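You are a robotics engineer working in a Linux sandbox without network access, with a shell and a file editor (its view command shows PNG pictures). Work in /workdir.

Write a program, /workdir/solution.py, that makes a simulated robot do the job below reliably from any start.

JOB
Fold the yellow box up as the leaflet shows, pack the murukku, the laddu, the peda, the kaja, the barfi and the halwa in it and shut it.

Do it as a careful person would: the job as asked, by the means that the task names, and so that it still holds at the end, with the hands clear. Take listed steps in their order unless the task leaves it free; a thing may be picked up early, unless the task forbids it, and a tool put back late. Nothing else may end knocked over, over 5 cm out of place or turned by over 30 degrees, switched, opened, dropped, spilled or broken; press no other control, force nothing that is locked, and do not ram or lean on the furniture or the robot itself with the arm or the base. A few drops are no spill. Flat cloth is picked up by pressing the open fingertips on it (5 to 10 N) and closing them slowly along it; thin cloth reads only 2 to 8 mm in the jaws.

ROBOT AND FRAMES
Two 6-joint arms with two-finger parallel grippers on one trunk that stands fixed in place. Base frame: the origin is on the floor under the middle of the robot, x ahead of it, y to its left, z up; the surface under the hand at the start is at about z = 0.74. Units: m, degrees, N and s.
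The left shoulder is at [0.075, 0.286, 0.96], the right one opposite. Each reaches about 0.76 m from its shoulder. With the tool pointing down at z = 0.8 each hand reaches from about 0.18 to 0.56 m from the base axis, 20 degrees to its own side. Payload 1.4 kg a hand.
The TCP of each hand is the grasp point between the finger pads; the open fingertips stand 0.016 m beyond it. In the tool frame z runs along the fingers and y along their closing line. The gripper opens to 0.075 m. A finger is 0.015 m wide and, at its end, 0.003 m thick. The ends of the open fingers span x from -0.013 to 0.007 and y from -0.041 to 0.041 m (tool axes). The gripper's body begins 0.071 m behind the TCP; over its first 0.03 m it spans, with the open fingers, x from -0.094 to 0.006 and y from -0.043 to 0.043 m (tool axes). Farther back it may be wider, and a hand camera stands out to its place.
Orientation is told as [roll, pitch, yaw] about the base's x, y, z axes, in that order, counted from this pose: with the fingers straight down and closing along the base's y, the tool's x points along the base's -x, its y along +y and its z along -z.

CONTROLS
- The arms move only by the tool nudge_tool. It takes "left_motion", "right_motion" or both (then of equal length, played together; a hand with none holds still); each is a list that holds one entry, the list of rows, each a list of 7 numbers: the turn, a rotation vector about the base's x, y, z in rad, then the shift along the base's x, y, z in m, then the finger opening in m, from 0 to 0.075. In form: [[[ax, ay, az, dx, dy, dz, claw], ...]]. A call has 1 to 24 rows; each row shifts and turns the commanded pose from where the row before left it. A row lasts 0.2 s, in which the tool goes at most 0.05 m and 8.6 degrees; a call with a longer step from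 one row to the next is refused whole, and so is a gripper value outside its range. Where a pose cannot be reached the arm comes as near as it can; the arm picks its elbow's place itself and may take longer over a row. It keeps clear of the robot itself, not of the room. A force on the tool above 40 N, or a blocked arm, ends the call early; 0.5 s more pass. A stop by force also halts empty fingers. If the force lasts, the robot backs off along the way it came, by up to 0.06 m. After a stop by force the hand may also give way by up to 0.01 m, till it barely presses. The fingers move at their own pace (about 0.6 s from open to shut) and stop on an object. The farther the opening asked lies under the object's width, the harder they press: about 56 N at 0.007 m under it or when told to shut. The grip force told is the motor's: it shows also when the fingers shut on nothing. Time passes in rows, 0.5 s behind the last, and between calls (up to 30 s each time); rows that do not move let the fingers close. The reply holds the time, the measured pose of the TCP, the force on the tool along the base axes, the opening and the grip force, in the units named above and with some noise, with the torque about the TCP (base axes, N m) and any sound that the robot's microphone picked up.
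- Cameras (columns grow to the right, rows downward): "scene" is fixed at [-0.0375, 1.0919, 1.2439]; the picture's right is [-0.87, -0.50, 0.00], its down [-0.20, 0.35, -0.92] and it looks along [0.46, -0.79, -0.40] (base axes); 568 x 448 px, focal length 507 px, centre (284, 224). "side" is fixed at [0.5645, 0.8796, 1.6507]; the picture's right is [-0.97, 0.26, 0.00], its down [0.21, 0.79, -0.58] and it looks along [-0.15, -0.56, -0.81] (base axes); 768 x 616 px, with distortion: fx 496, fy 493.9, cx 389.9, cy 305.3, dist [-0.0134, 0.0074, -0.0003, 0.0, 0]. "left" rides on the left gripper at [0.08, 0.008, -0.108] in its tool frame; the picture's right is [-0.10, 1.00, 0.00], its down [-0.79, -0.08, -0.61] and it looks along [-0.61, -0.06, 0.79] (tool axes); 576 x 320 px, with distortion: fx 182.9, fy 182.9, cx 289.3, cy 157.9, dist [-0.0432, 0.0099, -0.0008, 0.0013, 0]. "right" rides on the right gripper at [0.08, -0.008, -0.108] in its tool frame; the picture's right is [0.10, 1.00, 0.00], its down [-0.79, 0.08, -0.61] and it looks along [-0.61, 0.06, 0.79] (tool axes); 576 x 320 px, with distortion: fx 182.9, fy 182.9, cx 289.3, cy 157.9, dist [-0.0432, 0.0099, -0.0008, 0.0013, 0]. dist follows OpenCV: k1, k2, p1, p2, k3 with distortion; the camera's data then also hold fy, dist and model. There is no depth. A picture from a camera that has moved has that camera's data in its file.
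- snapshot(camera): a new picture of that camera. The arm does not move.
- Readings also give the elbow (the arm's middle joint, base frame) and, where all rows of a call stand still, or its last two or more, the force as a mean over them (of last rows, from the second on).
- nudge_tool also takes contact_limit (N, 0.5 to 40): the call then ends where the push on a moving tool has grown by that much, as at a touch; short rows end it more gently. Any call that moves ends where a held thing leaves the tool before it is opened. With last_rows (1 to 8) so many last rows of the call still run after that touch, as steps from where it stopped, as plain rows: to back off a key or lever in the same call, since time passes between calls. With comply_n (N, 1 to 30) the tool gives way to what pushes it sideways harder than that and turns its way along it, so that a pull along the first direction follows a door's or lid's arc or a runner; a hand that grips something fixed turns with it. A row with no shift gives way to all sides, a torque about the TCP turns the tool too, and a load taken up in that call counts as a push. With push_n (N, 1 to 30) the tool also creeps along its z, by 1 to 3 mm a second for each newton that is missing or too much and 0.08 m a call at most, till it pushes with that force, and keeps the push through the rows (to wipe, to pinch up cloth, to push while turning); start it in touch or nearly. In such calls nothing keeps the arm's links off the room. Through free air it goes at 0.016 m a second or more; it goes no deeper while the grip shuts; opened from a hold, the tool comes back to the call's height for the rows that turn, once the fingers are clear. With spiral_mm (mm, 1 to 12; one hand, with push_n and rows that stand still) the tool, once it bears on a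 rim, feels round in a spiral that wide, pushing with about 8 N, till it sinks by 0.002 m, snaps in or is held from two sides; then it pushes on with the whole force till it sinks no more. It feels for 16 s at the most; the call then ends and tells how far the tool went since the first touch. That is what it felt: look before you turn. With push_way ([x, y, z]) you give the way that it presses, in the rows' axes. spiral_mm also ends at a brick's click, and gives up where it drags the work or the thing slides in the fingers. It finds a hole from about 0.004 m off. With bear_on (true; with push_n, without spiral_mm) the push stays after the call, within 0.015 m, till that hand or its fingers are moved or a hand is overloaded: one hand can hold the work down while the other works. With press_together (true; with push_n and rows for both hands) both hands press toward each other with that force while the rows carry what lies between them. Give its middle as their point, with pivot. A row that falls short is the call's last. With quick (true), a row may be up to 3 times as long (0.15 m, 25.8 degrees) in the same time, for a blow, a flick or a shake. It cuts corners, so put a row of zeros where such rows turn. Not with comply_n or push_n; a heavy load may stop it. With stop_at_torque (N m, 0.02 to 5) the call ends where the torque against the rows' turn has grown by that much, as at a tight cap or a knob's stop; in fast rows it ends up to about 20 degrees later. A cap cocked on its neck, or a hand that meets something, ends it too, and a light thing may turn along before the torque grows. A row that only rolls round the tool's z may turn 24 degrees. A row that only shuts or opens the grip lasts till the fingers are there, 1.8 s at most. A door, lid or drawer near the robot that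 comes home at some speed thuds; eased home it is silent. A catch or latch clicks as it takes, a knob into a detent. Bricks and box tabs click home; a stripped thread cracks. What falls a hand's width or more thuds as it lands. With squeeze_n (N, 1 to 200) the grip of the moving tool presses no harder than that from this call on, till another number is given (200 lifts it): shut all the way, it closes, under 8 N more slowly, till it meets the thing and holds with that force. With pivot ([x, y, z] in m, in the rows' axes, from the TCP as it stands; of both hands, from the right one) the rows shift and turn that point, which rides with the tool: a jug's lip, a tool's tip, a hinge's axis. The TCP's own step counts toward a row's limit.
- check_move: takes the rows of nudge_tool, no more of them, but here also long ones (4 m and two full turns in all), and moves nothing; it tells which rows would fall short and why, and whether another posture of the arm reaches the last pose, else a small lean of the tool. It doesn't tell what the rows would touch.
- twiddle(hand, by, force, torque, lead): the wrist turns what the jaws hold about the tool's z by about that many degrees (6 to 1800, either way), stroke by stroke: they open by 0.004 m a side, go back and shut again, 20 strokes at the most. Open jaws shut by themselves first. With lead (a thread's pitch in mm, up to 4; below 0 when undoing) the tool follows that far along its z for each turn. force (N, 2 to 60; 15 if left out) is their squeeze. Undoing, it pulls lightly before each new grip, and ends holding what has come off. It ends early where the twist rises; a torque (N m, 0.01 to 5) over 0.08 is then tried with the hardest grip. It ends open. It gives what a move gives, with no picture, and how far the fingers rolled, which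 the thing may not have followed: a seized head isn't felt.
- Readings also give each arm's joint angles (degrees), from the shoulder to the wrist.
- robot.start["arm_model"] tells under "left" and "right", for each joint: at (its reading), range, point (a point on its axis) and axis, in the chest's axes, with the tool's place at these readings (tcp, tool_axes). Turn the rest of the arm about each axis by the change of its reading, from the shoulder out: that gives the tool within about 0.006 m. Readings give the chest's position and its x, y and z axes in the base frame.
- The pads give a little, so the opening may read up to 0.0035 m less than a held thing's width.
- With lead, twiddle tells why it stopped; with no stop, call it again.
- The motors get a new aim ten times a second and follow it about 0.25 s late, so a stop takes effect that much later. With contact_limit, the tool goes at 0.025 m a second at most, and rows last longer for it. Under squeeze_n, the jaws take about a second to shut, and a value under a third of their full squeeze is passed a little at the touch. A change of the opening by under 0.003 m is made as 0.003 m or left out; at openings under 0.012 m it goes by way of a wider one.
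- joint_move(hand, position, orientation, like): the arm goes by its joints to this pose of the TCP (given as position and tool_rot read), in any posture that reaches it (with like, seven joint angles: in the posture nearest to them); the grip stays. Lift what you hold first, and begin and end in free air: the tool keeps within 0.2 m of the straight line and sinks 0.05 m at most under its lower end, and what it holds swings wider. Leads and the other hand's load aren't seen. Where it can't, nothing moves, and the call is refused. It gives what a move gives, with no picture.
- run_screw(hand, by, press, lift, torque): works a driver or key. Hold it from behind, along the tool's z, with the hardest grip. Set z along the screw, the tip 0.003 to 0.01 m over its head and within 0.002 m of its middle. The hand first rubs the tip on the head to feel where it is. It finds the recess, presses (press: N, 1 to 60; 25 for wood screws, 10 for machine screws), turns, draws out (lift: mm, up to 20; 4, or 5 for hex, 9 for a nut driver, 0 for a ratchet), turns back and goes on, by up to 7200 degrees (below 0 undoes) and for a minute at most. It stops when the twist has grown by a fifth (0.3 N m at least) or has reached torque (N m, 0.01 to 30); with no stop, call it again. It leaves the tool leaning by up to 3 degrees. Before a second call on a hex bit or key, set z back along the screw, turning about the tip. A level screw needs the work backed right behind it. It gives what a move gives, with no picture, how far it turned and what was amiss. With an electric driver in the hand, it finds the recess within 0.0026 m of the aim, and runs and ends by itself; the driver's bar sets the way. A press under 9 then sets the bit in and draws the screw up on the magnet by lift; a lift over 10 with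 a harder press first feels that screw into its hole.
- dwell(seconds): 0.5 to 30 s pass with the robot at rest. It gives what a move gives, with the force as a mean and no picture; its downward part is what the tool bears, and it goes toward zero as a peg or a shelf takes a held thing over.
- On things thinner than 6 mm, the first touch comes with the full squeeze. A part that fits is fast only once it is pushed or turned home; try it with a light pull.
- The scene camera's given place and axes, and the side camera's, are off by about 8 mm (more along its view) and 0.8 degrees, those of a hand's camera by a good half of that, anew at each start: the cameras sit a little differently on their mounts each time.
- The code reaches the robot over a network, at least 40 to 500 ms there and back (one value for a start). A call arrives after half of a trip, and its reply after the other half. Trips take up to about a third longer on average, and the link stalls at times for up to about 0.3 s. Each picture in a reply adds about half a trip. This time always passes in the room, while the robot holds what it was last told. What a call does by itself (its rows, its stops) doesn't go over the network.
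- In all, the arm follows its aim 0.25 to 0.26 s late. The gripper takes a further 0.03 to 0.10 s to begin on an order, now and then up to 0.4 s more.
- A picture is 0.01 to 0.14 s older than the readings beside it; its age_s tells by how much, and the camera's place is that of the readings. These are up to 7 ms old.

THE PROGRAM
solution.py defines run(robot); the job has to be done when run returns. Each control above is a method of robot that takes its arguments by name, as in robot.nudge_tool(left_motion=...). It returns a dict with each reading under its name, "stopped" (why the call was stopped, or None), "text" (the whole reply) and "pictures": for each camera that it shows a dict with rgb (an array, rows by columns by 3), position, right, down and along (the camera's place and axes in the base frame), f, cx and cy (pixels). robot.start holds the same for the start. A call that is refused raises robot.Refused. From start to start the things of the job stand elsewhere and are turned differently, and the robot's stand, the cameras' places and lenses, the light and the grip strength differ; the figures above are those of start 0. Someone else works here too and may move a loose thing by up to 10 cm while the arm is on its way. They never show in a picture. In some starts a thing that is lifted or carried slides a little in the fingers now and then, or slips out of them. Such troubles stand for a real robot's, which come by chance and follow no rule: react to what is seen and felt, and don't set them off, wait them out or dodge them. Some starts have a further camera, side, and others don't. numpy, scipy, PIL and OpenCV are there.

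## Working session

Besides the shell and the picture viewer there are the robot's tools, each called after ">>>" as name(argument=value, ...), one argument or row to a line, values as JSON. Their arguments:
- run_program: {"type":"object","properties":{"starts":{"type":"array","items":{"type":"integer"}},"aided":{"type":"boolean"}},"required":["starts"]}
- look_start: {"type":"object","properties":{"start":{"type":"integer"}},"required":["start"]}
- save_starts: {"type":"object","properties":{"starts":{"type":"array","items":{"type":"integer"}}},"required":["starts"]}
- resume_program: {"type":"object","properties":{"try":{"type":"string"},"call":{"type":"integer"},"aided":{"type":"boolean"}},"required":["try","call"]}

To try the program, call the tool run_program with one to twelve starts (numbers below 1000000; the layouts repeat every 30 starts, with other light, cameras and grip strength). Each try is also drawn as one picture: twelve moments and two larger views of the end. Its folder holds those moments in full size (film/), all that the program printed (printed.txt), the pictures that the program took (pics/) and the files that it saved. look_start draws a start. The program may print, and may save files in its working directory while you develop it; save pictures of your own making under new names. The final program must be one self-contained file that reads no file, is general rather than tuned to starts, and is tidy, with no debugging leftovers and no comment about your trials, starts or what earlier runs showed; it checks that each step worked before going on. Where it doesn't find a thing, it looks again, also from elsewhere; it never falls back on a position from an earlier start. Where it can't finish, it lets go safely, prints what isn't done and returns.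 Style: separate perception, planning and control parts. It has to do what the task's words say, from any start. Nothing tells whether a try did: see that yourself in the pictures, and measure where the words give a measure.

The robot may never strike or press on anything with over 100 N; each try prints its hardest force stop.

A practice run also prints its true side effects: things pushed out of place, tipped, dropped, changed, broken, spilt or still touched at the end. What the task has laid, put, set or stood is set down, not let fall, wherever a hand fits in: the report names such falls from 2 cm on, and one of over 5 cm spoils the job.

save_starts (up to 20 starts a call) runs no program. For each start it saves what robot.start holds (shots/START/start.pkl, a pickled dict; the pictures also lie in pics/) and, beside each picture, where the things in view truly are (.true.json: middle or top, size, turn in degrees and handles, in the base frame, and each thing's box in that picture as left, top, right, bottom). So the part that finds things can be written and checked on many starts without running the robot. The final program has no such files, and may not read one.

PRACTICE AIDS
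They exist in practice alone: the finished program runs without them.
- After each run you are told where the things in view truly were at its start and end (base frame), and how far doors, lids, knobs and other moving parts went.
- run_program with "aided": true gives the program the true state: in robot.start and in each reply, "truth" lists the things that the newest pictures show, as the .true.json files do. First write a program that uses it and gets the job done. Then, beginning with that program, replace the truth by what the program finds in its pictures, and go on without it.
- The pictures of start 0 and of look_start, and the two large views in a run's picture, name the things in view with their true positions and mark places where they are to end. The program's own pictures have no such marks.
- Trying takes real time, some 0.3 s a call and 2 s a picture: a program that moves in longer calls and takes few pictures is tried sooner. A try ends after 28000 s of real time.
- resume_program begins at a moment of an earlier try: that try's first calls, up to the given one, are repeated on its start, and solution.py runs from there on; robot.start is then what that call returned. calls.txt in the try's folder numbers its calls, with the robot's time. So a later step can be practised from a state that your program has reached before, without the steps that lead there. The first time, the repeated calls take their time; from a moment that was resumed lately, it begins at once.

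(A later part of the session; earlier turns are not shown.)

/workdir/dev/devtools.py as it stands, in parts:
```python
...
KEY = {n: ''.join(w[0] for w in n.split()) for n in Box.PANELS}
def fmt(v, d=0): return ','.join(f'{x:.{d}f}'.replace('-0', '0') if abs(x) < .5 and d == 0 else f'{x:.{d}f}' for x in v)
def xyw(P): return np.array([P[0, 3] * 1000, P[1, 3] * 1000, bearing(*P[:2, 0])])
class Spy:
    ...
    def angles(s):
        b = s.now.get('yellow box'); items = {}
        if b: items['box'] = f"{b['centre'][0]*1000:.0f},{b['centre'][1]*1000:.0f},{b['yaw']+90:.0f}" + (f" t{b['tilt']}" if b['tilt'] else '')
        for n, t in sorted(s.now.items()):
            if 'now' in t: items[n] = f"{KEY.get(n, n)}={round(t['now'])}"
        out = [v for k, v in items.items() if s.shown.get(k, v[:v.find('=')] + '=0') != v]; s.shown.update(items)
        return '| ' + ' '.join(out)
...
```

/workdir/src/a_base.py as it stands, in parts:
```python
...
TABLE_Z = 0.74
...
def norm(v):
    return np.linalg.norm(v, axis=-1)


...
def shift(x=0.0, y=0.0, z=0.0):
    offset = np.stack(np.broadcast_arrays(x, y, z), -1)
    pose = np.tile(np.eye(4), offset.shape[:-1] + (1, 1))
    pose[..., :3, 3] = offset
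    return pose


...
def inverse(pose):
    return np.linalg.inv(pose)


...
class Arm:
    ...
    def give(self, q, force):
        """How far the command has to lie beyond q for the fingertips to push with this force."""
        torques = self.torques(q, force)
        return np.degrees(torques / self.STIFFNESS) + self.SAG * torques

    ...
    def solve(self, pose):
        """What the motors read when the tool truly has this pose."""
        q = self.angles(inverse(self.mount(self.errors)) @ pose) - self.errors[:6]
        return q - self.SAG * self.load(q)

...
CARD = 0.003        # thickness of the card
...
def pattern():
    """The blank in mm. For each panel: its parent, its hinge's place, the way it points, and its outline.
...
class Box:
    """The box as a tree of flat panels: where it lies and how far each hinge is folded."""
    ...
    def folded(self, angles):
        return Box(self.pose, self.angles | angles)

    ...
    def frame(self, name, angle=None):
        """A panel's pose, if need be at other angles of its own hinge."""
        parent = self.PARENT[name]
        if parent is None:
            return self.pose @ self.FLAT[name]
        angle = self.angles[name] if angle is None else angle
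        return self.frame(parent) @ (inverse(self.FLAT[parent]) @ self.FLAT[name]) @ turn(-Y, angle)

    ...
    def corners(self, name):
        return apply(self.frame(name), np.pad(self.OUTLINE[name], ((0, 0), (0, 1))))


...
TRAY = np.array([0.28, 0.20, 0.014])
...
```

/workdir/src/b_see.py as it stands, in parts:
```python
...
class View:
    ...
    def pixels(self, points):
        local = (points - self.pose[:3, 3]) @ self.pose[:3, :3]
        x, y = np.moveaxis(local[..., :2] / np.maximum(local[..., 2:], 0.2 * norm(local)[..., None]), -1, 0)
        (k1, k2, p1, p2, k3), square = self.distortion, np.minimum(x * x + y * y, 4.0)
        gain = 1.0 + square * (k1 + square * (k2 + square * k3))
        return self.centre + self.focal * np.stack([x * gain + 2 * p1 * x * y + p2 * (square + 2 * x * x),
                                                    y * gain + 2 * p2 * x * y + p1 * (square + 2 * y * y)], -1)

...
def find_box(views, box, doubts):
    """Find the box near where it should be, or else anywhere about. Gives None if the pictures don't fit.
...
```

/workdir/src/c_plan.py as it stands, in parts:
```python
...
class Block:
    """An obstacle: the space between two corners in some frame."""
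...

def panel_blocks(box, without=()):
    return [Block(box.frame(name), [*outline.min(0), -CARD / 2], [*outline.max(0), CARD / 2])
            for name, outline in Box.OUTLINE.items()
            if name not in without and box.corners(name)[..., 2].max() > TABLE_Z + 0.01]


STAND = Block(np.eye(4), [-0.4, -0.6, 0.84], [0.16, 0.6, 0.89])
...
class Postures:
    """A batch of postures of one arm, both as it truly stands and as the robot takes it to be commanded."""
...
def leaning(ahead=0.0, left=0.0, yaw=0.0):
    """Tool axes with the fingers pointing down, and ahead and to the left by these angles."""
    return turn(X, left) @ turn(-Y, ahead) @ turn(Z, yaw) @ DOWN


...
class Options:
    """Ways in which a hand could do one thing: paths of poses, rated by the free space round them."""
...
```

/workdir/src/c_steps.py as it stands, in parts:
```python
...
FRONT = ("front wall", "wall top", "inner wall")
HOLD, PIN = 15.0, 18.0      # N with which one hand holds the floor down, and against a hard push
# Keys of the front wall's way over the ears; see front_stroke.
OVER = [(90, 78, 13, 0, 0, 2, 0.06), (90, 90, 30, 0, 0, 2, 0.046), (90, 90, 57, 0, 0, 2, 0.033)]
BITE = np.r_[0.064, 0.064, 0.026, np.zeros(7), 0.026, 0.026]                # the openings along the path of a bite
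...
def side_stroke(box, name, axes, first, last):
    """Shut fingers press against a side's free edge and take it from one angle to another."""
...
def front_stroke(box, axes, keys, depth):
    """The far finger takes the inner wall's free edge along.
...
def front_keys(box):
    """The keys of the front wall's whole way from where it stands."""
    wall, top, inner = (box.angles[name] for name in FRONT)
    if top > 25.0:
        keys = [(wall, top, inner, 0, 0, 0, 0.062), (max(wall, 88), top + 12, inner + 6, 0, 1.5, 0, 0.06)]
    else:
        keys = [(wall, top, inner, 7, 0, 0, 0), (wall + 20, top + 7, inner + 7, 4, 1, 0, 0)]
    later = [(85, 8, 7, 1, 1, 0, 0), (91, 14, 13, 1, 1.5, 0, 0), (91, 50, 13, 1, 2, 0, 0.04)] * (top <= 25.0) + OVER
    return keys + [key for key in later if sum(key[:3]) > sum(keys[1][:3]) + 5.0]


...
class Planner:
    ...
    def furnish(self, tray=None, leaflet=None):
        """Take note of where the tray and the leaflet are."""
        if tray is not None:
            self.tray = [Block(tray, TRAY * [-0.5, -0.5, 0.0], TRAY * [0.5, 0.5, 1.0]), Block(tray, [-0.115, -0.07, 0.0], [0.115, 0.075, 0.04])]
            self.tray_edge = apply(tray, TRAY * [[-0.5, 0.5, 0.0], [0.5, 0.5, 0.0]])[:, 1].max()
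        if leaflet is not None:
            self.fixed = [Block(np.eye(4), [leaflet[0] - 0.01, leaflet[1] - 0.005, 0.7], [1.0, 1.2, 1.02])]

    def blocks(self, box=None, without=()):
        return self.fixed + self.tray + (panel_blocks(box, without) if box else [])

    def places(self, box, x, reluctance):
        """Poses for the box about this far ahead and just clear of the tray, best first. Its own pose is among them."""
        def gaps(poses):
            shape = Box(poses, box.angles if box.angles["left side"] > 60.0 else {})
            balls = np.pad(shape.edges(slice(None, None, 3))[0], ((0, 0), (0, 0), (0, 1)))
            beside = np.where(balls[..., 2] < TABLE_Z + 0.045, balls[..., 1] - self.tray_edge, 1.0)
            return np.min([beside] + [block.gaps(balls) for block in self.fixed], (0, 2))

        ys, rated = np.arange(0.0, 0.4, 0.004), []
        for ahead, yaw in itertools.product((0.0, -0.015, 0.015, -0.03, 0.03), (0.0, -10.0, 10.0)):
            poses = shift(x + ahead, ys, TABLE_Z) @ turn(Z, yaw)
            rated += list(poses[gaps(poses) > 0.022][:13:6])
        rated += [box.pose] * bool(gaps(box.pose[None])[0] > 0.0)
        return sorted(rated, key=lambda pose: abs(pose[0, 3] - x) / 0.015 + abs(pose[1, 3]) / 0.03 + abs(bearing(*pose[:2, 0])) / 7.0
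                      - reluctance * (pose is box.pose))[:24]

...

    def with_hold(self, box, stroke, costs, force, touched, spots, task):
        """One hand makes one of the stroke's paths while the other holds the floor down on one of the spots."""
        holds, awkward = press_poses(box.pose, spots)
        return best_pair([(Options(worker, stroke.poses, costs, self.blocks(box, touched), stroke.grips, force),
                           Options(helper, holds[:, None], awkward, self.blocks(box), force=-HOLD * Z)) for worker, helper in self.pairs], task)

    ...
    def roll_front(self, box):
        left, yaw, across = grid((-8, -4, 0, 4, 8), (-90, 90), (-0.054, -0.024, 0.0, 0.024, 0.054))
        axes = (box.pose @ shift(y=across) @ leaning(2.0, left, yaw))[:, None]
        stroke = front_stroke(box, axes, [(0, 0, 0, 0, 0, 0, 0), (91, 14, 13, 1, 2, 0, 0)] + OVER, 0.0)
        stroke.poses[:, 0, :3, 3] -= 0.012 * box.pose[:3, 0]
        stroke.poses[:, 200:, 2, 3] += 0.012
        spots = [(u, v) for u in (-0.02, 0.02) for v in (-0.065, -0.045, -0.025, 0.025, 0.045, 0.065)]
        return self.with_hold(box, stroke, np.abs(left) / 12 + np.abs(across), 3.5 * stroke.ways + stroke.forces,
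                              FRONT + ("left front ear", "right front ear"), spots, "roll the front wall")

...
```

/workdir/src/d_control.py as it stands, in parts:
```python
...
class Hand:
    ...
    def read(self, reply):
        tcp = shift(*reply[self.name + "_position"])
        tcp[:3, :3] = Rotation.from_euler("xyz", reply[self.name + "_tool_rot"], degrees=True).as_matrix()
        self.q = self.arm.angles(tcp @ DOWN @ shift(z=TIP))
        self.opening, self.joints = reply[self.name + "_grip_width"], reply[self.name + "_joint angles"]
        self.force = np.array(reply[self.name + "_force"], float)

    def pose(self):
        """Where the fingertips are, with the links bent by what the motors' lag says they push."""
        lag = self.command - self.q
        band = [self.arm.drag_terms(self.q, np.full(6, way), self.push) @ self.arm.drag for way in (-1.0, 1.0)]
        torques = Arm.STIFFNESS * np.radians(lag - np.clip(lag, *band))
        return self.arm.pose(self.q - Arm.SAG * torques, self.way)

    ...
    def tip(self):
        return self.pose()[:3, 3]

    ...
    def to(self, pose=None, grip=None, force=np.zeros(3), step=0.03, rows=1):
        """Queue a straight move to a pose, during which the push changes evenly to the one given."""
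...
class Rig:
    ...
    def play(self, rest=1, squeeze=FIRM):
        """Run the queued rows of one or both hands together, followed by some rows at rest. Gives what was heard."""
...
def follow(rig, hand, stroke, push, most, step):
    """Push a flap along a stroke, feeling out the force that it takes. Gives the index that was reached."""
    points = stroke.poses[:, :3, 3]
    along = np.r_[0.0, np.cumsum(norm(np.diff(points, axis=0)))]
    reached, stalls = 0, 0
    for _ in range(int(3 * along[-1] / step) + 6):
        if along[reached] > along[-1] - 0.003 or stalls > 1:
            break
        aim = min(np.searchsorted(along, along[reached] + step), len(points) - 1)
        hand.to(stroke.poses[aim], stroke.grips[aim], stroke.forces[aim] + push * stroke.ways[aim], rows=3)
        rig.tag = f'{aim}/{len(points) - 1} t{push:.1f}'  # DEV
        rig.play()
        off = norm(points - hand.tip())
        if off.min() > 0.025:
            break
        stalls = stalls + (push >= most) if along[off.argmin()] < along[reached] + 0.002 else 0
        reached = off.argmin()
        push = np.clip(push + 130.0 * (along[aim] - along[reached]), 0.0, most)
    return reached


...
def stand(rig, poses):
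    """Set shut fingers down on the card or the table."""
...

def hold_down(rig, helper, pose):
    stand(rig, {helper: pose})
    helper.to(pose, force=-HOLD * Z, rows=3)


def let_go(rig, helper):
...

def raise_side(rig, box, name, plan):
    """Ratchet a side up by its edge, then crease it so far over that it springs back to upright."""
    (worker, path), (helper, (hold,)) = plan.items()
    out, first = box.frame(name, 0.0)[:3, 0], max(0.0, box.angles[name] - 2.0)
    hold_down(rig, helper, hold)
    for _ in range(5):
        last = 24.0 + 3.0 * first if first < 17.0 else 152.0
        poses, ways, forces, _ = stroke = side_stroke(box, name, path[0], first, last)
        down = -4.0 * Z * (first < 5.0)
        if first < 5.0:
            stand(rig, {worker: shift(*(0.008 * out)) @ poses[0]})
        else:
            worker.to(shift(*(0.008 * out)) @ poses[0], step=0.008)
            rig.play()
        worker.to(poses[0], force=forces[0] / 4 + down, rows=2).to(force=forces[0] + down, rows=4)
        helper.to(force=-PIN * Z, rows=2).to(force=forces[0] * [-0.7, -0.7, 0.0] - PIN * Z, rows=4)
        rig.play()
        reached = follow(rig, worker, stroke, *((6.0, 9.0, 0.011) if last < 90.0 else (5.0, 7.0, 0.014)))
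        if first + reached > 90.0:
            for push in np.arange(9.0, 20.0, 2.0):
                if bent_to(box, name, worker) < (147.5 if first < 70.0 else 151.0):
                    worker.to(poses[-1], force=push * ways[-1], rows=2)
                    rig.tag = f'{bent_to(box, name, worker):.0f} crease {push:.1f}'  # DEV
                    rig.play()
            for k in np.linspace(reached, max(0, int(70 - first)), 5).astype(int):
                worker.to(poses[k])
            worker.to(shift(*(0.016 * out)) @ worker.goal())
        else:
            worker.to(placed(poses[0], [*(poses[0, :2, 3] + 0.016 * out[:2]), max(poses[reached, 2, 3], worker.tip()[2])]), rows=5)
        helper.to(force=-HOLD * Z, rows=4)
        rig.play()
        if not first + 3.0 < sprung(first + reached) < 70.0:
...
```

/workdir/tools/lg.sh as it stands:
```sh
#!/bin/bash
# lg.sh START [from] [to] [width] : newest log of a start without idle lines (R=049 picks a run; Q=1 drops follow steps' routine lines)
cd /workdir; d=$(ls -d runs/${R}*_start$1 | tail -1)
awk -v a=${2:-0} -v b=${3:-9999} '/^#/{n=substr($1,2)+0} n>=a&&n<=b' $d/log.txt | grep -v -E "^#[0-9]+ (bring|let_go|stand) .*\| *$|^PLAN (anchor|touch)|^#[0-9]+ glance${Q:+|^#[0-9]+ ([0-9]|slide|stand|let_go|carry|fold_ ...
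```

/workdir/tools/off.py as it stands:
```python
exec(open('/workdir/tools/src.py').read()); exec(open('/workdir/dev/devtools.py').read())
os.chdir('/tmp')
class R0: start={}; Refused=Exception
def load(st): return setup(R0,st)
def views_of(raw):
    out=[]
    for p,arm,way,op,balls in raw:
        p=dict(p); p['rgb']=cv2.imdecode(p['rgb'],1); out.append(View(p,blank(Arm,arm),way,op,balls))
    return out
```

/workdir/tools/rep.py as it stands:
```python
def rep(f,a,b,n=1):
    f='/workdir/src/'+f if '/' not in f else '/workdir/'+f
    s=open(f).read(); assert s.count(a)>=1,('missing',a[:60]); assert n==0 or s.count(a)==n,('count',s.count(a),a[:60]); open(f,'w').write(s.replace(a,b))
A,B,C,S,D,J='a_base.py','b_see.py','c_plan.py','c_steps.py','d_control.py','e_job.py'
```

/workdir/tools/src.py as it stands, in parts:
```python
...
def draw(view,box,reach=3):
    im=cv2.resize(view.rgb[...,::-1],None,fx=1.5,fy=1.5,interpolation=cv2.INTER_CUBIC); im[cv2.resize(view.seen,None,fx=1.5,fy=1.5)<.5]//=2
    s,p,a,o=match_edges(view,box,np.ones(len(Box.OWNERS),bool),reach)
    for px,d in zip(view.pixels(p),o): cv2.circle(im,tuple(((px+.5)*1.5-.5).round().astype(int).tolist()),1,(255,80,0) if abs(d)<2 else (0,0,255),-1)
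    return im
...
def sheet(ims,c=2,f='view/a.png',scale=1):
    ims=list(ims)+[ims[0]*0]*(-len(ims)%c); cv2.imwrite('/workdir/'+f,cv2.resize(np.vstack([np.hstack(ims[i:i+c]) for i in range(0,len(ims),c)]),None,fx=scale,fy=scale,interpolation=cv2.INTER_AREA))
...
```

```bash
cd /workdir && for r in 053 054; do sed -n '/^def run(robot)/,$p' runs/${r}_start0/solution.py 2>/dev/null | tail -40; ls runs/${r}_start0; done; R=054 tools/lg.sh 0 | head -70
```

```text
    spy = Spy(robot); note = lambda *a: a[0] != 'look' and spy.say('PLAN', *a)
    if not state: rig = DevRig(spy); job = cls(rig)
    else:
        spy.n, hands, fields, box, fixed, T = pickle.load(open('/workdir/runs/' + state, 'rb')); spy.T = T | spy.T
        rig = blank(DevRig, {'robot': spy, 'hands': [blank(Hand, h | {'arm': blank(Arm, h['arm'])}) for h in hands]})
        job = cls(rig); job.__dict__.update(fields); job.box = Box(*box); job.planner.furnish(job.tray); job.planner.fixed = [blank(Block, b) for b in fixed]
    rig.job = job; return job, rig
def whole(robot, state=None, trust=False, upto=99, cls=DevJob, most=1500):
    job, rig = setup(robot, state, cls); job.trust = trust; spy = rig.robot
    for task, act, goal in ([('find', job.survey, None)] * (not state) + job.steps()[:upto]):
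        try: job.achieve(act, goal); spy.say(f"#{spy.n} DONE {task} t={spy.last['t']:.0f} real={time.time() - spy.t0:.0f} cpu={time.process_time():.0f}")
        except Failure as e: spy.say('GAVE UP', task, e); print('GAVE UP', task, e); rig.retreat(); break
        except Exception: spy.say('CRASH', traceback.format_exc()[-700:]); print('CRASH', task); return job
        if spy.n > most: break
    with contextlib.suppress(Failure): rig.bring({h: h.parked() for h in rig.hands}, job.planner.blocks(job.box))
    return job
def run(robot):
    job, rig = setup(robot, '051_start0/state42.pkl'); spy=rig.robot; name='right side'
    out_=open('exp.txt','w')
    (w,path),(h,(hold,))=job.planner.raise_side(job.box,name).items(); hold0=inverse(job.box.pose)@hold
    for down,P,ahead,lean in ((4,12,0,2),(10,12,0,2),(10,12,20,2),(10,12,0,-3),(10,12,0,8)):
        box=job.box; hold=box.pose@hold0
        out=box.frame(name,0.)[:3,0]; axes=box.pose@leaning(ahead,lean); p0=side_stroke(box,name,axes,0,24).poses[0]
        job.approach({w:shift(*(.008*out+.05*Z))@p0,h:shift(z=.05)@hold}); hold_down(rig,h,hold); stand(rig,{w:shift(*(.008*out))@p0})
        txt=f'down {down} P {P} ahead {ahead} lean {lean}\n'
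        def show(tag):
            I=inverse(box.pose); a,b=I@p0,I@w.pose()
            return f"  {tag} e {fmt((b-a)[:3,3]*1000,1)} rot {fmt(turn_between(a,b),1)} F {fmt(I[:3,:3]@w.force,1)} rs {spy.now.get(name,{}).get('now')} y {spy.pose()[1,3]*1000:.0f}\n"
        txt+=show('stand')
        if down>4:
            w.to(p0,force=-6*out-2*Z,rows=3).to(rows=2).to(force=-3*out-down*Z,rows=3); rig.play(); txt+=show('seat')
        else: w.to(p0,force=-3*out-down*Z,rows=2)
        w.to(force=-P*out-down*Z,rows=4); h.to(force=.7*P*out-PIN*Z,rows=len(w.rows)); rig.play(); txt+=show('push')
        for up in (-2,-.5,1,2.5,4,5.5,7,8.5):
            w.to(force=-P*out+up*Z,rows=2); rig.play(); txt+=show(up)
            if w.tip()[2]-p0[2,3]>.0075: break
        if norm(w.tip()-p0[:3,3])<.02:
            w.to(force=w.push,rows=8); rig.play(); txt+=show('wait')
        w.to(shift(*(.016*out+(w.tip()[2]-p0[2,3])*Z))@p0,rows=5); h.to(force=-HOLD*Z,rows=4); rig.play(); w.rise(.04); let_go(rig,h)
        print(txt,end='',file=out_,flush=True); job.look()
calls.txt
exp.txt
film
film.png
glance0046.pkl
glance0065.pkl
glance0085.pkl
glance0107.pkl
glance0126.pkl
log.txt
look0061.pkl
look0081.pkl
look0103.pkl
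look0122.pkl
look0142.pkl
pics
printed.txt
solution.py
state103.pkl
state122.pkl
state142.pkl
state61.pkl
state81.pkl
    else:
        spy.n, hands, fields, box, fixed, T = pickle.load(open('/workdir/runs/' + state, 'rb')); spy.T = T | spy.T
        rig = blank(DevRig, {'robot': spy, 'hands': [blank(Hand, h | {'arm': blank(Arm, h['arm'])}) for h in hands]})
        job = cls(rig); job.__dict__.update(fields); job.box = Box(*box); job.planner.furnish(job.tray); job.planner.fixed = [blank(Block, b) for b in fixed]
    rig.job = job; return job, rig
def whole(robot, state=None, trust=False, upto=99, cls=DevJob, most=1500):
    job, rig = setup(robot, state, cls); job.trust = trust; spy = rig.robot
    for task, act, goal in ([('find', job.survey, None)] * (not state) + job.steps()[:upto]):
        try: job.achieve(act, goal); spy.say(f"#{spy.n} DONE {task} t={spy.last['t']:.0f} real={time.time() - spy.t0:.0f} cpu={time.process_time():.0f}")
        except Failure as e: spy.say('GAVE UP', task, e); print('GAVE UP', task, e); rig.retreat(); break
        except Exception: spy.say('CRASH', traceback.format_exc()[-700:]); print('CRASH', task); return job
        if spy.n > most: break
    with contextlib.suppress(Failure): rig.bring({h: h.parked() for h in rig.hands}, job.planner.blocks(job.box))
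    return job
def run(robot):
    job, rig = setup(robot, '051_start0/state42.pkl'); spy=rig.robot; name='right side'
    out_=open('exp.txt','w')
    (w,path),(h,(hold,))=job.planner.raise_side(job.box,name).items(); hold0=inverse(job.box.pose)@hold
    for down,P,ahead,lean in ((4,12,0,2),(10,12,0,2),(10,12,20,2),(10,12,0,8),(10,12,0,14),(10,12,20,10)):
        box=job.box; hold=box.pose@hold0
        out=box.frame(name,0.)[:3,0]; axes=box.pose@leaning(ahead,lean); p0=side_stroke(box,name,axes,0,24).poses[0]
        job.approach({w:shift(*(.008*out+.05*Z))@p0,h:shift(z=.05)@hold}); hold_down(rig,h,hold); stand(rig,{w:shift(*(.008*out))@p0})
        txt=f'down {down} P {P} ahead {ahead} lean {lean}\n'
        def show(tag):
            I=inverse(box.pose); a,b=I@p0,I@w.pose()
            return f"  {tag} e {fmt((b-a)[:3,3]*1000,1)} rot {fmt(turn_between(a,b),1)} F {fmt(I[:3,:3]@w.force,1)} rs {spy.now.get(name,{}).get('now')} y {spy.pose()[1,3]*1000:.0f}\n"
        pass
        if down>4:
            w.to(p0,force=-6*out-2*Z,rows=3).to(rows=2).to(force=-3*out-down*Z,rows=3); rig.play()
        else: w.to(p0,force=-3*out-down*Z,rows=2)
        w.to(force=-P*out-down*Z,rows=4); h.to(force=.7*P*out-PIN*Z,rows=len(w.rows)); rig.play(); txt+=show('push')
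        for up in (-1,1,2.5,4,5,6,7,8,9):
            w.to(force=-P*out+up*Z,rows=2); rig.play()
            if w.tip()[2]-p0[2,3]>.009: break
        txt+=show(up)
        for p in (10.5,9,8,7,6,5,4):
            if norm(w.tip()-p0[:3,3])>.02 or spy.now[name]['now']<3: break
            up+=.3; w.to(force=-p*out+up*Z,rows=2); h.to(force=.6*p*out-PIN*Z,rows=2); rig.play(); txt+=show(f'P{p}')
        w.to(shift(*(.016*out+(w.tip()[2]-p0[2,3])*Z))@p0,rows=5); h.to(force=-HOLD*Z,rows=4); rig.play(); w.rise(.04); let_go(rig,h)
        print(txt,end='',file=out_,flush=True); job.look()
calls.txt
exp.txt
film
film.png
glance0046.pkl
glance0066.pkl
glance0087.pkl
glance0111.pkl
glance0132.pkl
glance0153.pkl
log.txt
look0062.pkl
look0083.pkl
look0107.pkl
look0128.pkl
look0149.pkl
pics
printed.txt
solution.py
state107.pkl
state128.pkl
state149.pkl
state62.pkl
state83.pkl
PLAN raise the right side r2:-0.04 l55:0.96 gap 25
#43 bring l -30,25,55 e -3,1,-1 F 0,-1,1 | 364,130,-2 
#49 run l -30,25,5 e -1,1,0 F -1,10,18 r -30,-152,0 e -3,1,1 F 0,-13,0 | 364,131,-2 
#50 run r -30,-152,0 e -2,2,2 F -1,-12,-1 | rs=2 
#51 run r -30,-152,0 e -2,2,4 F 0,-11,-2 | rs=5 
#52 run r -30,-152,0 e -2,2,6 F 1,-11,-3 | rs=6 
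#53 run r -30,-152,0 e -2,3,9 F 0,-10,-2 | rs=9 
#54 run r -30,-152,0 e -2,3,11 F 1,-10,-3 | rs=12 
#55 run l -30,25,5 e -1,0,-1 F 0,4,17 r -30,-152,0 e -4,5,12 F 0,-7,-4
#56 run l -30,25,5 e -1,0,-1 F 0,3,16 r -30,-152,0 e 11,43,22 F 1,1,0 | rs=0 
#57 run l -30,25,5 e -1,2,-1 F 0,-2,14 r -30,-168,22 e 0,1,-2 F 1,2,-1
#62 LOOK 294/305 359,130,-2 e 0,-1,0 
#69 run r -30,-152,0 e 0,3,0 F 0,-4,11
#70 run l -30,25,5 e -2,0,-1 F -1,9,16 r -30,-152,0 e -2,2,0 F -1,-14,3
#71 run r -30,-152,0 e 0,3,3 F 1,-12,-2 | rs=3 
#72 run r -30,-152,0 e 0,3,4 F 2,-11,-2 | rs=4 
#73 run r -30,-152,0 e 0,3,5 F 0,-11,-3 | rs=6 
#74 run r -30,-152,0 e 0,4,9 F 1,-11,-3 | rs=9 
#75 run r -30,-152,0 e 0,4,11 F 1,-11,-3 | rs=12 
#76 run l -30,25,5 e -1,-1,-1 F 0,3,17 r -30,-152,0 e -1,6,11 F 2,-7,-3
#77 run l -30,25,5 e -1,-1,-1 F 0,1,15 r -30,-152,0 e 8,40,18 F 1,0,0 | rs=0 
#78 run l -30,25,5 e -2,0,-1 F 1,-2,13 r -30,-168,18 e -1,2,-2 F 1,2,-2
#83 LOOK 293/303 359,131,-2 e 0,0,0 
#90 run r -30,-152,2 e 1,4,0 F 0,-3,10 | 364,132,-2 
#91 run l -30,25,5 e -3,0,-1 F -1,10,18 r -30,-152,2 e -2,3,0 F 1,-12,2
#92 run r -30,-152,2 e -3,3,0 F 0,-11,-2
#93 run r -30,-152,2 e -3,3,1 F 0,-11,-1 | rs=1 
#94 run r -30,-152,2 e -3,3,1 F -2,-12,-2 | rs=2 
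#95 run r -30,-152,2 e -3,3,4 F -2,-12,-3 | rs=4 
#96 run r -30,-152,2 e -3,3,5 F -2,-13,-1 | rs=6 
#97 run r -30,-152,2 e -3,3,6 F -2,-12,-3 | rs=7 
#98 run r -30,-152,2 e -3,3,8 F -2,-12,-2 | rs=9 
#99 run r -30,-152,2 e -3,3,9 F -2,-12,-3 | 365,132,-2 rs=11 
#100 run r -30,-152,2 e -3,4,12 F -1,-12,-3 | 365,133,-2 rs=13 
#101 run l -30,25,5 e -1,-3,-1 F 0,3,16 r -30,-152,2 e 35,96,76 F 0,1,1 | 365,130,-2 rs=0 
#102 run l -30,25,5 e -2,-2,0 F 1,-3,13 r -30,-168,78 e 1,4,1 F -1,0,-1
#107 LOOK 297/307 360,129,-1 e 0,0,0 
#114 run r -30,-152,1 e 2,4,0 F 1,-1,10 | 365,131,-2 
#115 run l -30,25,5 e -1,0,0 F 0,11,19 r -30,-152,1 e 0,3,-1 F 1,-12,4
#116 run r -30,-152,1 e 2,3,1 F 1,-11,-1 | rs=2 
#117 run r -30,-152,1 e 2,3,3 F 2,-10,-2 | rs=4 
#118 run r -30,-152,1 e 2,4,6 F 2,-12,-3 | rs=7 
#119 run r -30,-152,1 e 1,4,8 F 2,-11,-3 | rs=9 
#120 run r -30,-152,1 e 1,4,11 F 1,-11,-3 | rs=13 
#121 run l -30,25,5 e 0,-1,0 F 1,4,18 r -30,-152,1 e 0,6,12 F 1,-7,-3
#122 run l -30,25,5 e -1,-1,0 F 0,2,17 r -30,-152,1 e 11,42,24 F 0,0,0 | rs=0 
#123 run l -30,25,5 e -1,1,-1 F 1,-2,13 r -30,-168,25 e 1,2,-1 F 2,1,-1
#128 LOOK 293/305 360,130,-1 e -1,-1,0 
#135 run r -30,-152,1 e 3,5,-1 F 0,-2,10
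#136 run l -30,25,5 e -3,-1,0 F -1,9,18 r -30,-152,1 e 1,4,-1 F 0,-11,3
#137 run r -30,-152,1 e 1,4,0 F 0,-13,-1 | rs=1 
#138 run r -30,-152,1 e 1,3,1 F 1,-14,-2 | rs=2 
#139 run r -30,-152,1 e 1,3,3 F 1,-13,-3 | rs=4 
#140 run r -30,-152,1 e 1,3,4 F 0,-13,-2 | rs=5 
#141 run r -30,-152,1 e 1,3,6 F 0,-13,-2 | rs=8 
#142 run r -30,-152,1 e 1,4,7 F 0,-13,-4 | rs=9 
#143 run r -30,-152,1 e 20,93,69 F 1,0,-0 | 365,130,-2 rs=0 
#144 run l -30,25,5 e -2,-1,0 F 1,-2,13 r -30,-168,70 e 4,4,1 F 0,2,-1
#149 LOOK 293/303 360,129,-2 e 0,0,0 
#156 run r -30,-152,3 e 1,5,0 F 0,-3,8 | 365,131,-2 
#157 run l -30,25,5 e -2,0,0 F 0,9,18 r -30,-152,3 e -1,3,-1 F 2,-11,3
#158 run r -30,-152,3 e -1,3,-1 F 0,-13,-1
#159 run r -30,-152,3 e -1,3,-1 F 0,-13,-1
#160 run r -30,-152,3 e -2,3,0 F 0,-14,-3 | rs=1 
#161 run r -30,-152,3 e -2,3,2 F 1,-14,-2 | rs=3 
#162 run r -30,-152,3 e -2,3,2 F 0,-15,-3 | rs=4 
#163 run r -30,-152,3 e -2,3,5 F -1,-14,-3 | rs=6 
#164 run r -30,-152,3 e -2,2,5 F 0,-15,-3 | rs=7 
#165 run r -30,-152,3 e -2,3,6 F -2,-14,-3 | rs=9 
#166 run r -30,-152,3 e -2,3,9 F -3,-15,-2 | rs=12 
```

```bash
cd /workdir && R=051 tools/lg.sh 3 320 360 150; echo; R=051 tools/lg.sh 9 294 330 150
```

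```text
#322 LOOK 391/461 449,176,-1 e -1,-1,0 ls=85(-1) rs=90(-0)
PLAN roll the front wall l29:0.83 r1052:0.89 gap 29
#328 roll_front l -198,54,13 e 2,2,1 F -8,0,1 r 20,-25,6 e 2,1,2 F 2,-2,16 | fw=15 
#329 10/222 t2.0 l -193,54,27 e 4,2,2 F -5,-1,0 | 442,176,-1 fw=23 rs=89 
#330 22/222 t1.6 l -185,54,44 e 4,3,1 F -4,0,-1 | fw=30 iw=2 rs=88 wt=2 
#331 34/222 t1.2 l -173,54,58 e 2,2,-1 F -3,-1,-1 | fw=36 iw=4 rfe=83 wt=4 
#332 42/222 t1.2 l -163,54,69 e 1,2,0 F -4,0,-0 | fw=42 iw=5 rs=87 wt=6 
#333 50/222 t1.2 l -150,54,78 e 0,2,-1 F -3,-2,0 | fw=48 iw=6 lfe=83 rfe=84 rs=86 wt=7 
#334 57/222 t1.4 l -139,54,85 e -3,2,-2 F -3,0,0 | fw=54 lfe=84 rfe=85 
#335 63/222 t1.9 l -128,54,89 e -2,2,-1 F -3,-1,1 | fw=61 rfe=86 
#336 70/222 t2.2 l -116,54,93 e -6,2,-1 F -4,0,0 | fw=66 lfe=85 
#337 75/222 t2.9 l -106,54,95 e -17,2,-2 F -6,0,1
#338 74/222 t4.5 l -108,54,94 e -17,2,-3 F -3,0,1 | iw=7 
#339 73/222 t4.5 l -110,54,94 e -14,2,-2 F -4,0,2
#340 roll_front l -210,54,53 e 0,0,0 F 0,0,-1 r 20,-25,6 e 0,1,1 F -3,-2,14 | fw=35 iw=1 rfe=82 wt=1 
#342 bring l -111,54,132 e 0,1,2 F -2,0,0 | lfe=83 
#343 bring r -108,-54,131 e 1,1,0 F 2,2,-1 | ls=84 
#345 LOOK 480/562 451,176,-1 e 0,0,-1 fw=35(+0) wt=-0(-2) iw=2(+0)
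PLAN move the box l0:0.99 r19:0.97 gap 52
#350 carry l 0,105,36 e -1,5,0 F -1,6,3 r 0,-105,36 e 1,-2,7 F -4,-7,-1 | 442,175,-1 t1 fw=34 lfe=88 ls=92 rfe=88 rs=92 
#351 carry l 0,127,86 e 1,3,0 F 0,0,-2 r 0,-127,86 e -1,0,-1 F -1,0,0 | 442,175,-1 fw=33 lfe=83 ls=86 rfe=86 rs=90 
#355 LOOK 410/472 450,175,-1 e -1,0,-1 ls=85(-1) rs=90(-0)
PLAN roll the front wall l29:0.88 r1052:0.89 gap 29
CRASH ~^^
  File "solution.py", line 1893, in close_front
    if roll_front(self.rig, self.box, plan):
       ~~~~~~~~~~^^^^^^^^^^^^^^^^^^^^^^^^^^
  File "solution.py", line 1560, in roll_front
    poses, _, forces, grips = stroke = front_stroke(box, path[0], front_keys(box), depth)
                                                                  ~~~~~~~~~~^^^^^
  File "solution.py", line 920, in front_keys
    later = [(85, 8, 7, 1, 1, 0, 0), (91, 14, 13, 1, 1.5, 0, 0), (91, 50, 13, 1, 2, 0, 0.04)] * (top <= 25.0) + OVER
            ~~~~~~~~~~~~~~~~~~~~~~~~~~~~~~~~~~~~~~~~~~~~~~~~~~~~~~~~~~~~~~~~~~~~~~~~~~~~~~~~~~^~~~~~~~~~~~~~~
TypeError: can't multiply sequence by non-int of type 'numpy.bool'


#294 LOOK 399/452 449,130,0 e -1,1,0 ls=87(-2) rs=88(-0)
PLAN roll the front wall l24:0.91 r469:0.88 gap 13
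#300 roll_front l -197,54,16 e 1,3,0 F -9,2,2 r -20,-45,6 e 2,0,-1 F 3,-1,16 | 442,129,-1 fw=16 
#301 10/221 t2.0 l -192,54,30 e 3,3,-1 F -4,1,0 | fw=23 rfe=74 rs=86 
#302 20/221 t2.0 l -185,54,44 e 3,3,-1 F -4,0,-1 | fw=30 iw=2 rfe=75 rs=84 wt=2 
#303 30/221 t2.0 l -176,54,56 e 4,3,0 F -4,1,0 | fw=37 iw=4 lfe=81 rfe=76 rs=82 wt=4 
#304 40/221 t1.8 l -163,54,68 e 2,3,-2 F -3,1,-1 | fw=43 iw=5 lfe=82 rfe=77 rs=81 wt=6 
#305 48/221 t1.8 l -151,54,78 e 2,3,-1 F -4,2,0 | fw=50 iw=6 lfe=83 rfe=79 rs=80 wt=7 
#306 57/221 t1.6 l -136,54,86 e 0,3,-2 F -4,2,0 | fw=58 lfe=84 rfe=81 
#307 64/221 t1.8 l -124,54,91 e 0,3,-1 F -4,1,1 | fw=65 lfe=85 rfe=83 
#308 72/221 t1.8 l -109,54,94 e 1,2,-1 F -4,1,0 | fw=73 lfe=87 rfe=86 
#309 81/221 t1.8 l -94,54,96 e 1,2,-1 F -3,1,1 | fw=81 lfe=88 ls=84 rfe=88 
#310 95/221 t1.8 l -78,54,94 e 0,1,-1 F -3,1,1 | fw=90 lfe=90 rfe=90 
#311 122/221 t1.8 l -70,54,84 e -4,1,2 F -5,2,5 g22 | fw=92 iw=13 lfe=102 rfe=97 wt=24 
#312 142/221 t2.1 l -72,54,71 e -4,2,4 F 0,0,8 g44 | fw=89 iw=15 lfe=92 ls=83 rfe=95 wt=46 
#313 159/221 t2.5 l -74,54,59 e -7,3,16 F -5,-1,19 g55 | iw=13 lfe=93 wt=48 
#314 159/221 t4.5 l -74,54,59 e -8,3,16 F -4,-1,23 g55 | iw=12 ls=84 wt=49 
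#315 159/221 t4.5 l -74,54,59 e -7,3,16 F -4,-1,22 g55 | iw=11 rs=81 wt=50 
#316 159/221 t4.5 l -74,54,59 e -7,3,16 F -4,-1,22 g55 | iw=10 wt=51 
#317 roll_front l -209,54,56 e 2,1,-1 F 1,0,-2 r -20,-45,6 e -1,1,-2 F -1,-2,14 | fw=49 iw=1 lfe=84 rfe=80 rs=82 wt=28 
#318 let_go r -20,-45,66 e 2,2,1 F 0,1,-2 | 443,130,-1 
#322 LOOK 517/631 454,129,-1 e 2,0,0 fw=47(-2) wt=25(-3) iw=27(+26) lfe=80(-4) rfe=76(-4) WRONG
PLAN move the box l0:0.99 r0:0.99 gap 71
#328 carry l 0,105,36 e 3,4,3 F -3,6,0 r 0,-105,36 e 4,0,3 F -2,-6,0 | 443,129,-2 fw=48 lfe=88 ls=92 rfe=88 rs=92 
#329 carry l 0,127,86 e 2,2,-1 F 0,-1,-2 r 0,-127,86 e 2,3,-2 F 0,0,-1 | lfe=86 ls=88 rfe=87 rs=90 
```

```bash
cd /workdir && python3 - <<'E'
exec(open('/workdir/tools/rep.py').read())
rep(D,'''    reached, stalls = 0, 0
    for _ in range(int(3 * along[-1] / step) + 6):
        if along[reached] > along[-1] - 0.003 or stalls > 1:
            break
        aim = min(np.searchsorted(along, along[reached] + step), len(points) - 1)
''','''    reached = aim = stalls = 0
    for _ in range(int(3 * along[-1] / step) + 6):
        if along[reached] > along[-1] - 0.003 or stalls > 1:
            break
        aim = np.clip(np.searchsorted(along, along[reached] + step), aim, len(points) - 1)
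''')
rep(D,'''def raise_side(rig, box, name, plan):''','''def pry(rig, hand, stroke):
    """Lift a flat flap by the friction on its edge. The aim stays put and only the pull grows, so the push keeps steady."""
    for pull in np.arange(-1.0, 18.0, 2.0):
        hand.to(force=stroke.forces[0] + pull * Z, rows=3)
        rig.tag = f'pry {pull:.0f}'  # DEV
        rig.play()
        off = norm(stroke.poses[:, :3, 3] - hand.tip())
        if off.min() > 0.02 or off.argmin() > 18:
            break
    return off.argmin() if off.min() < 0.02 else 0


def raise_side(rig, box, name, plan):''')
rep(D,'''        down = -4.0 * Z * (first < 5.0)
        if first < 5.0:
            stand(rig, {worker: shift(*(0.008 * out)) @ poses[0]})
        else:
            worker.to(shift(*(0.008 * out)) @ poses[0], step=0.008)
            rig.play()
        worker.to(poses[0], force=forces[0] / 4 + down, rows=2).to(force=forces[0] + down, rows=4)
        helper.to(force=-PIN * Z, rows=2).to(force=forces[0] * [-0.7, -0.7, 0.0] - PIN * Z, rows=4)
        rig.play()
        reached = follow(rig, worker, stroke, *((6.0, 9.0, 0.011) if last < 90.0 else (5.0, 7.0, 0.014)))
''','''        if first < 5.0:
            stand(rig, {worker: shift(*(0.008 * out)) @ poses[0]})
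            worker.to(poses[0], force=forces[0] / 2 - 2.0 * Z, rows=3).to(rows=2)
        else:
            worker.to(shift(*(0.008 * out)) @ poses[0], step=0.008).to(rows=2)
        down = -9.0 * Z * (first < 5.0)
        worker.to(poses[0], force=forces[0] / 4 + down, rows=3)
        helper.to(force=-PIN * Z, rows=len(worker.rows)).to(force=forces[0] * [-0.7, -0.7, 0.0] - PIN * Z, rows=4)
        worker.to(force=forces[0] + down, rows=4)
        rig.play()
        if first < 3.0:
            reached = pry(rig, worker, stroke)
        else:
            reached = follow(rig, worker, stroke, *((6.0, 9.0, 0.011) if last < 90.0 else (5.0, 7.0, 0.014)))
''')
rep(D,'''def hold_down(rig, helper, pose):
    stand(rig, {helper: pose})
    helper.to(pose, force=-HOLD * Z, rows=3)
''','''def hold_down(rig, helper, pose):
    stand(rig, {helper: pose})
    helper.to(pose, force=-HOLD * Z, rows=3)
    rig.play(0)
''')
rep(S,'''    if top > 25.0:
        keys = [(wall, top, inner, 0, 0, 0, 0.062), (max(wall, 88), top + 12, inner + 6, 0, 1.5, 0, 0.06)]
    else:
        keys = [(wall, top, inner, 7, 0, 0, 0), (wall + 20, top + 7, inner + 7, 4, 1, 0, 0)]
    later = [(85, 8, 7, 1, 1, 0, 0), (91, 14, 13, 1, 1.5, 0, 0), (91, 50, 13, 1, 2, 0, 0.04)] * (top <= 25.0) + OVER
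    return keys + [key for key in later if sum(key[:3]) > sum(keys[1][:3]) + 5.0]
''','''    if top > 25.0:
        keys, later = [(wall, top, inner, 0, 0, 0, 0.062), (max(wall, 88), top + 12, inner + 6, 0, 1.5, 0, 0.06)], OVER
    else:
        keys, later = [(wall, top, inner, 7, 0, 0, 0), (wall + 20, top + 7, inner + 7, 4, 1, 0, 0)], RISE + OVER
    return keys + [key for key in later if sum(key[:3]) > sum(keys[1][:3]) + 5.0]
''')
rep(S,'''# Keys of the front wall's way over the ears; see front_stroke.
''','''# Keys of the front wall's way up and over the ears; see front_stroke.
RISE = [(85, 8, 7, 1, 1, 0, 0), (91, 14, 13, 1, 1.5, 0, 0), (91, 50, 13, 1, 2, 0, 0.04)]
''')
rep(S,'''[(0, 0, 0, 0, 0, 0, 0), (91, 14, 13, 1, 2, 0, 0)] + OVER, 0.0)''','''[(0, 0, 0, 0, 0, 0, 0)] + RISE + OVER, 0.0)''')
rep(S,'''    def with_hold(self, box, stroke, costs, force, touched, spots, task):''','''    def with_hold(self, box, stroke, costs, force, touched, spots, task, swept=()):''')
rep(S,'''Options(helper, holds[:, None], awkward, self.blocks(box), force=-HOLD * Z)) for worker, helper in self.pairs], task)''','''Options(helper, holds[:, None], awkward, [*self.blocks(box), *swept], force=-HOLD * Z))
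                          for worker, helper in self.pairs], task)''')
rep(S,'''        spots = [(u, v) for u in (-0.02, 0.02) for v in (-0.065, -0.045, -0.025, 0.025, 0.045, 0.065)]
''','''        spots = [(u, v) for u in (0.005, 0.035) for v in (-0.065, -0.045, -0.025, 0.025, 0.045, 0.065)]
        swept = [panel_block(box.folded({"front wall": 90.0, "wall top": top}), "inner wall") for top in range(-15, 106, 20)]
''')
rep(S,'''spots, "roll the front wall")''','''spots, "roll the front wall", swept)''')
rep(C,'''def panel_blocks(box, without=()):
    return [Block(box.frame(name), [*outline.min(0), -CARD / 2], [*outline.max(0), CARD / 2])
            for name, outline in Box.OUTLINE.items()
            if name not in without and box.corners(name)[..., 2].max() > TABLE_Z + 0.01]
''','''def panel_block(box, name):
    return Block(box.frame(name), [*Box.OUTLINE[name].min(0), -CARD / 2], [*Box.OUTLINE[name].max(0), CARD / 2])


def panel_blocks(box, without=()):
    return [panel_block(box, name) for name in Box.PANELS if name not in without and box.corners(name)[..., 2].max() > TABLE_Z + 0.01]
''')
E
cat > /tmp/t1.py <<'E'
exec(open('/workdir/tools/off.py').read())
job,rig=load('051_start0/state42.pkl')
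def why(hand,poses,blocks,opening,force):
    q=hand.arm.solve(poses); P=Postures(hand.arm,q,opening,force); h=P.told[...,:-12,:]
    own=(norm(h[..., None, :3] - P.told[..., None, -5:, :3]) - h[..., 3:] - 0.036).min((-1,-2))
    print('room',P.room-3); print('own',own*1000); print('stand',STAND.gaps(h).min(-1)*1000-12, STAND.gaps(P.true[...,:-12,:]).min(-1)*1000)
    print('table',np.where(P.true[..., 3] > 0.0065, P.true[..., 2] - P.true[..., 3] - TABLE_Z, 1.0).min(-1)*1000)
    for b in blocks: print('block',b.half*1000,b.gaps(P.true).min(-1)*1000, b.gaps(P.true).argmin(-1))
    print(q[[0,-1]]); print((q+hand.arm.give(q,force))[[0,-1]])
box=job.box; name='right side'; side=-1; print(xyw(box.pose),xyw(job.tray))
for ahead in (0,10,20):
    stroke = side_stroke(box, name, (box.pose @ leaning(ahead, -2.0 * side)), 0.0, 140.0)
    stroke.poses[0, :3, 3] += 0.008 * side * box.pose[:3, 1]
    force = 6.0 * stroke.ways + stroke.forces * np.linspace(1.0, 0.0, len(stroke.ways))[:, None] ** 2
    some=np.linspace(0,140,9).round().astype(int)
    why(rig.hands[1],stroke.poses[some],job.planner.blocks(box),0.,force[some])
print(rig.hands[1].arm.limits)
E
python3 /tmp/t1.py
```

```text
[358.8 129.7  -1.5] [ 428. -136.    0.]
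room [46.5 42.9 39.9 36.8 33.8 31.3 29.4 28.2 27.8]
own [226.1 225.8 224.9 225.  226.  227.9 230.  232.  233.6]
stand [56.8 58.5 58.8 60.2 61.7 61.9 60.  56.3 52.2] [57.2 57.4 59.1 62.4 65.9 67.8 67.7 65.8 62.8]
table [44.6 60.7 74.5 86.  94.4 98.1 97.  91.6 81.5]
block [255.  404.5 160. ] [355.1 344.5 337.9 327.3 312.8 296.5 280.9 266.4 253.7] [40 40 40 40 40 40 40 40 40]
block [140. 100.   7.] [ -0.8  14.8  28.2  43.4  59.2  73.8  86.   96.4 103.9] [12 11 11 11 11 11 11 11 12]
block [115.   72.5  20. ] [ 17.7  31.4  40.2  52.7  68.6  84.7  98.8 111.3 121.8] [16 14 12 12 12 12 12 12 22]
[[39.9 44.7 96.1 38.5 88.  44.1]
 [48.7 55.4 66.3 57.2 88.2 52.9]]
[[42.1 43.4 93.9 29.  79.3 47.1]
 [49.4 56.4 66.3 53.3 86.8 53.8]]
room [58.  54.  50.8 47.6 44.5 41.9 40.1 39.1 38.9]
own [222.4 222.8 222.  222.2 223.5 225.4 227.6 229.6 231.2]
stand [36.7 37.2 35.6 35.7 36.4 36.2 34.2 30.8 28.2] [35.6 35.8 35.8 37.1 39.6 41.2 41.2 39.8 38.2]
table [45.2 61.3 75.1 86.6 95.  98.7 97.6 92.1 82.1]
block [255.  404.5 160. ] [360.2 349.9 343.5 333.2 319.3 303.6 288.6 274.7 262.6] [40 40 40 40 40 40 40 40 40]
block [140. 100.   7.] [  0.2  15.4  28.9  44.2  60.   74.5  86.7  96.9 104.7] [12 11 11 11 11 11 11 11 12]
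block [115.   72.5  20. ] [ 18.8  32.3  40.7  53.4  69.3  85.4  99.5 111.9 122.6] [15 13 12 12 12 12 12 12 12]
[[ 43.1  38.4 106.4  27.   95.2  47. ]
 [ 51.7  48.2  78.4  46.1  96.3  55.7]]
[[ 45.3  37.1 104.   16.8  86.8  50.1]
 [ 52.5  49.3  78.4  42.5  94.5  56.6]]
room [56.5 59.4 61.2 57.7 54.5 51.8 50.  49.  48.8]
own [218.7 219.8 219.3 219.7 221.1 223.2 225.4 227.5 229.1]
stand [18.9 20.3 16.7 14.4 13.5 12.6 10.9  9.3  7.7] [17.3 17.5 17.6 17.8 18.1 18.6 18.9 19.2 19.6]
table [44.4 60.4 74.3 85.8 94.1 97.8 96.8 91.3 81.3]
block [255.  404.5 160. ] [369.  359.1 352.9 343.1 329.7 314.7 300.5 287.3 275.9] [40 40 40 40 40 40 40 40 40]
block [140. 100.   7.] [  1.2  16.   29.7  45.   60.7  75.2  87.3  97.5 105.3] [12 11 11 11 11 11 11 11 12]
block [115.   72.5  20. ] [ 18.9  32.7  41.1  54.   70.   86.  100.  112.4 123. ] [15 13 12 12 12 12 12 12 12]
[[ 46.7  33.8 115.5  16.  103.1  49.5]
 [ 55.2  43.   88.2  36.2 105.1  58. ]]
[[ 48.9  32.4 112.9   5.3  95.   52.6]
 [ 55.9  44.   88.2  33.  102.7  58.9]]
[[-148.  173.]
 [ -88.  118.]
 [   2.  175.]
 [ -88.   88.]
 [   2.  178.]
 [-118.  118.]]
```

```bash
cd /workdir && grep -n "def pry" -A3 src/d_control.py && grep -n "RISE" src/c_steps.py | head -5
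```

```text
267:def pry(rig, hand, stroke):
268-    """Lift a flat flap by the friction on its edge. The aim stays put and only the pull grows, so the push keeps steady."""
269-    for pull in np.arange(-1.0, 18.0, 2.0):
270-        hand.to(force=stroke.forces[0] + pull * Z, rows=3)
7:RISE = [(85, 8, 7, 1, 1, 0, 0), (91, 14, 13, 1, 1.5, 0, 0), (91, 50, 13, 1, 2, 0, 0.04)]
67:        keys, later = [(wall, top, inner, 7, 0, 0, 0), (wall + 20, top + 7, inner + 7, 4, 1, 0, 0)], RISE + OVER
295:        stroke = front_stroke(box, axes, [(0, 0, 0, 0, 0, 0, 0)] + RISE + OVER, 0.0)
```

```bash
cd /workdir && python3 - <<'E'
exec(open('/workdir/tools/rep.py').read())
rep(S,"poses[gaps(poses) > 0.022][:13:6]","poses[gaps(poses) > 0.026][:13:6]")
rep(S,"[Block(tray, TRAY * [-0.5, -0.5, 0.0], TRAY * [0.5, 0.5, 1.0]),","[Block(tray, TRAY * [-0.51, -0.51, 0.0], TRAY * [0.51, 0.51, 1.0]),")
E
cat > tools/looks.py <<'E'
"""looks.py pattern... : re-run find_box on saved looks, print errors vs truth (only the bad unless V=1)"""
exec(open('/workdir/tools/off.py').read())
os.environ['OMP_NUM_THREADS']='1'
def one(f):
    raw,now,(P,A),gauge,(pose,angles),doubts=pickle.load(open(f,'rb')); views=views_of(raw)
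    found=find_box(views,Box(pose,angles),doubts); wide,due,shown=find_box.log; doubted=[n for d in doubts for n in d]
    txt=f"{f[14:-4]} {'wide '*wide}{shown.sum():.0f}/{due.sum():.0f}"
    if not found: return txt+' NONE',True,{}
    e=np.zeros(3) if P is None else xyw(inverse(P)@found.pose); err={n:found.angles[n]-A[n] for n in A}
    bad=norm(e[:2])>4 or any(abs(v)>(14 if n in FRONT[1:] else 8 if 'wing' in n or 'tuck' in n else 4.5) for n,v in err.items())
    return txt+f" e {fmt(e)} "+' '.join(f"{KEY[n]}={found.angles[n]:.0f}({v:+.0f})" for n,v in err.items() if n in doubted or abs(v)>4),bad,{n:v for n,v in err.items() if n in doubted}
if __name__=='__main__':
    import multiprocessing as mp
    fs=[f for p in sys.argv[1:] for f in sorted(glob.glob('/workdir/runs/'+(p if 'look' in p else p+'*/look')+'*.pkl'))]
    cv2.setNumThreads(0)
    with mp.Pool(2) as pool: R=pool.map(one,fs)
    for t,bad,_ in R:
        if bad or os.environ.get('V'): print(t)
    print(len(R),'looks',sum(b for _,b,_ in R),'bad;',' '.join(f"{KEY[n]} {np.median(v):+.1f}/{np.median(np.abs(v)):.1f}" for n in Box.PANELS for v in [[e[n] for _,_,e in R if n in e]] if v))
E
sed -i '1a import os; os.environ["OMP_NUM_THREADS"]=os.environ["OPENBLAS_NUM_THREADS"]="1"' tools/looks.py
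time python3 tools/looks.py 051
cat > tools/show.py <<'E'
"""show.py run/lookNNNN [truth] : draws the views with the fit"""
exec(open('/workdir/tools/off.py').read())
ims=[]
for a in sys.argv[1:]:
    if a=='truth': continue
    raw,now,(P,A),gauge,(pose,angles),*doubts=pickle.load(open('/workdir/runs/'+a+'.pkl','rb')); views=views_of(raw)
    found=Box(P if P is not None else pose,angles|A) if 'truth' in sys.argv or not doubts else find_box(views,Box(pose,angles),doubts[0]) or Box(pose,angles)
    for v in views:
        im=draw(v,found); c=(v.pixels(found.pose[:3,3]+.02*Z)*1.5).astype(int); x=int(np.clip(c[0]-230,0,864-460)); y=int(np.clip(c[1]-190,0,480-350)); ims.append(im[y:y+350,x:x+460])
sheet(ims,scale=1.15)
E
python3 tools/show.py 051_start9/look0193 051_start9/look0263
```

```text
051_start9/look0193 340/438 e 0,1,0 ls=82(-1) lfe=127(+43)
051_start9/look0263 318/408 e 0,1,0 ls=106(+30) lbe=13(-75)
051_start9/look0322 517/631 e 2,0,0 fw=47(-2) wt=25(-3) iw=27(+26) lfe=80(-4) rfe=76(-4)
051_start9/look0333 389/476 e -1,1,1 ls=87(-2) rs=90(-0) rfe=81(-6)
051_start9/look0341 369/438 e -1,1,1 rfe=81(-6)
59 looks 5 bad; fw +0.0/0.5 wt -2.2/2.2 iw +13.1/13.1 ls -1.1/1.3 lfe +0.5/0.6 lbe +0.0/0.5 rs -0.0/0.3 rfe +0.1/0.3 rbe -0.5/0.5
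real	0m6.109s
user	0m10.384s
sys	0m0.274s
```

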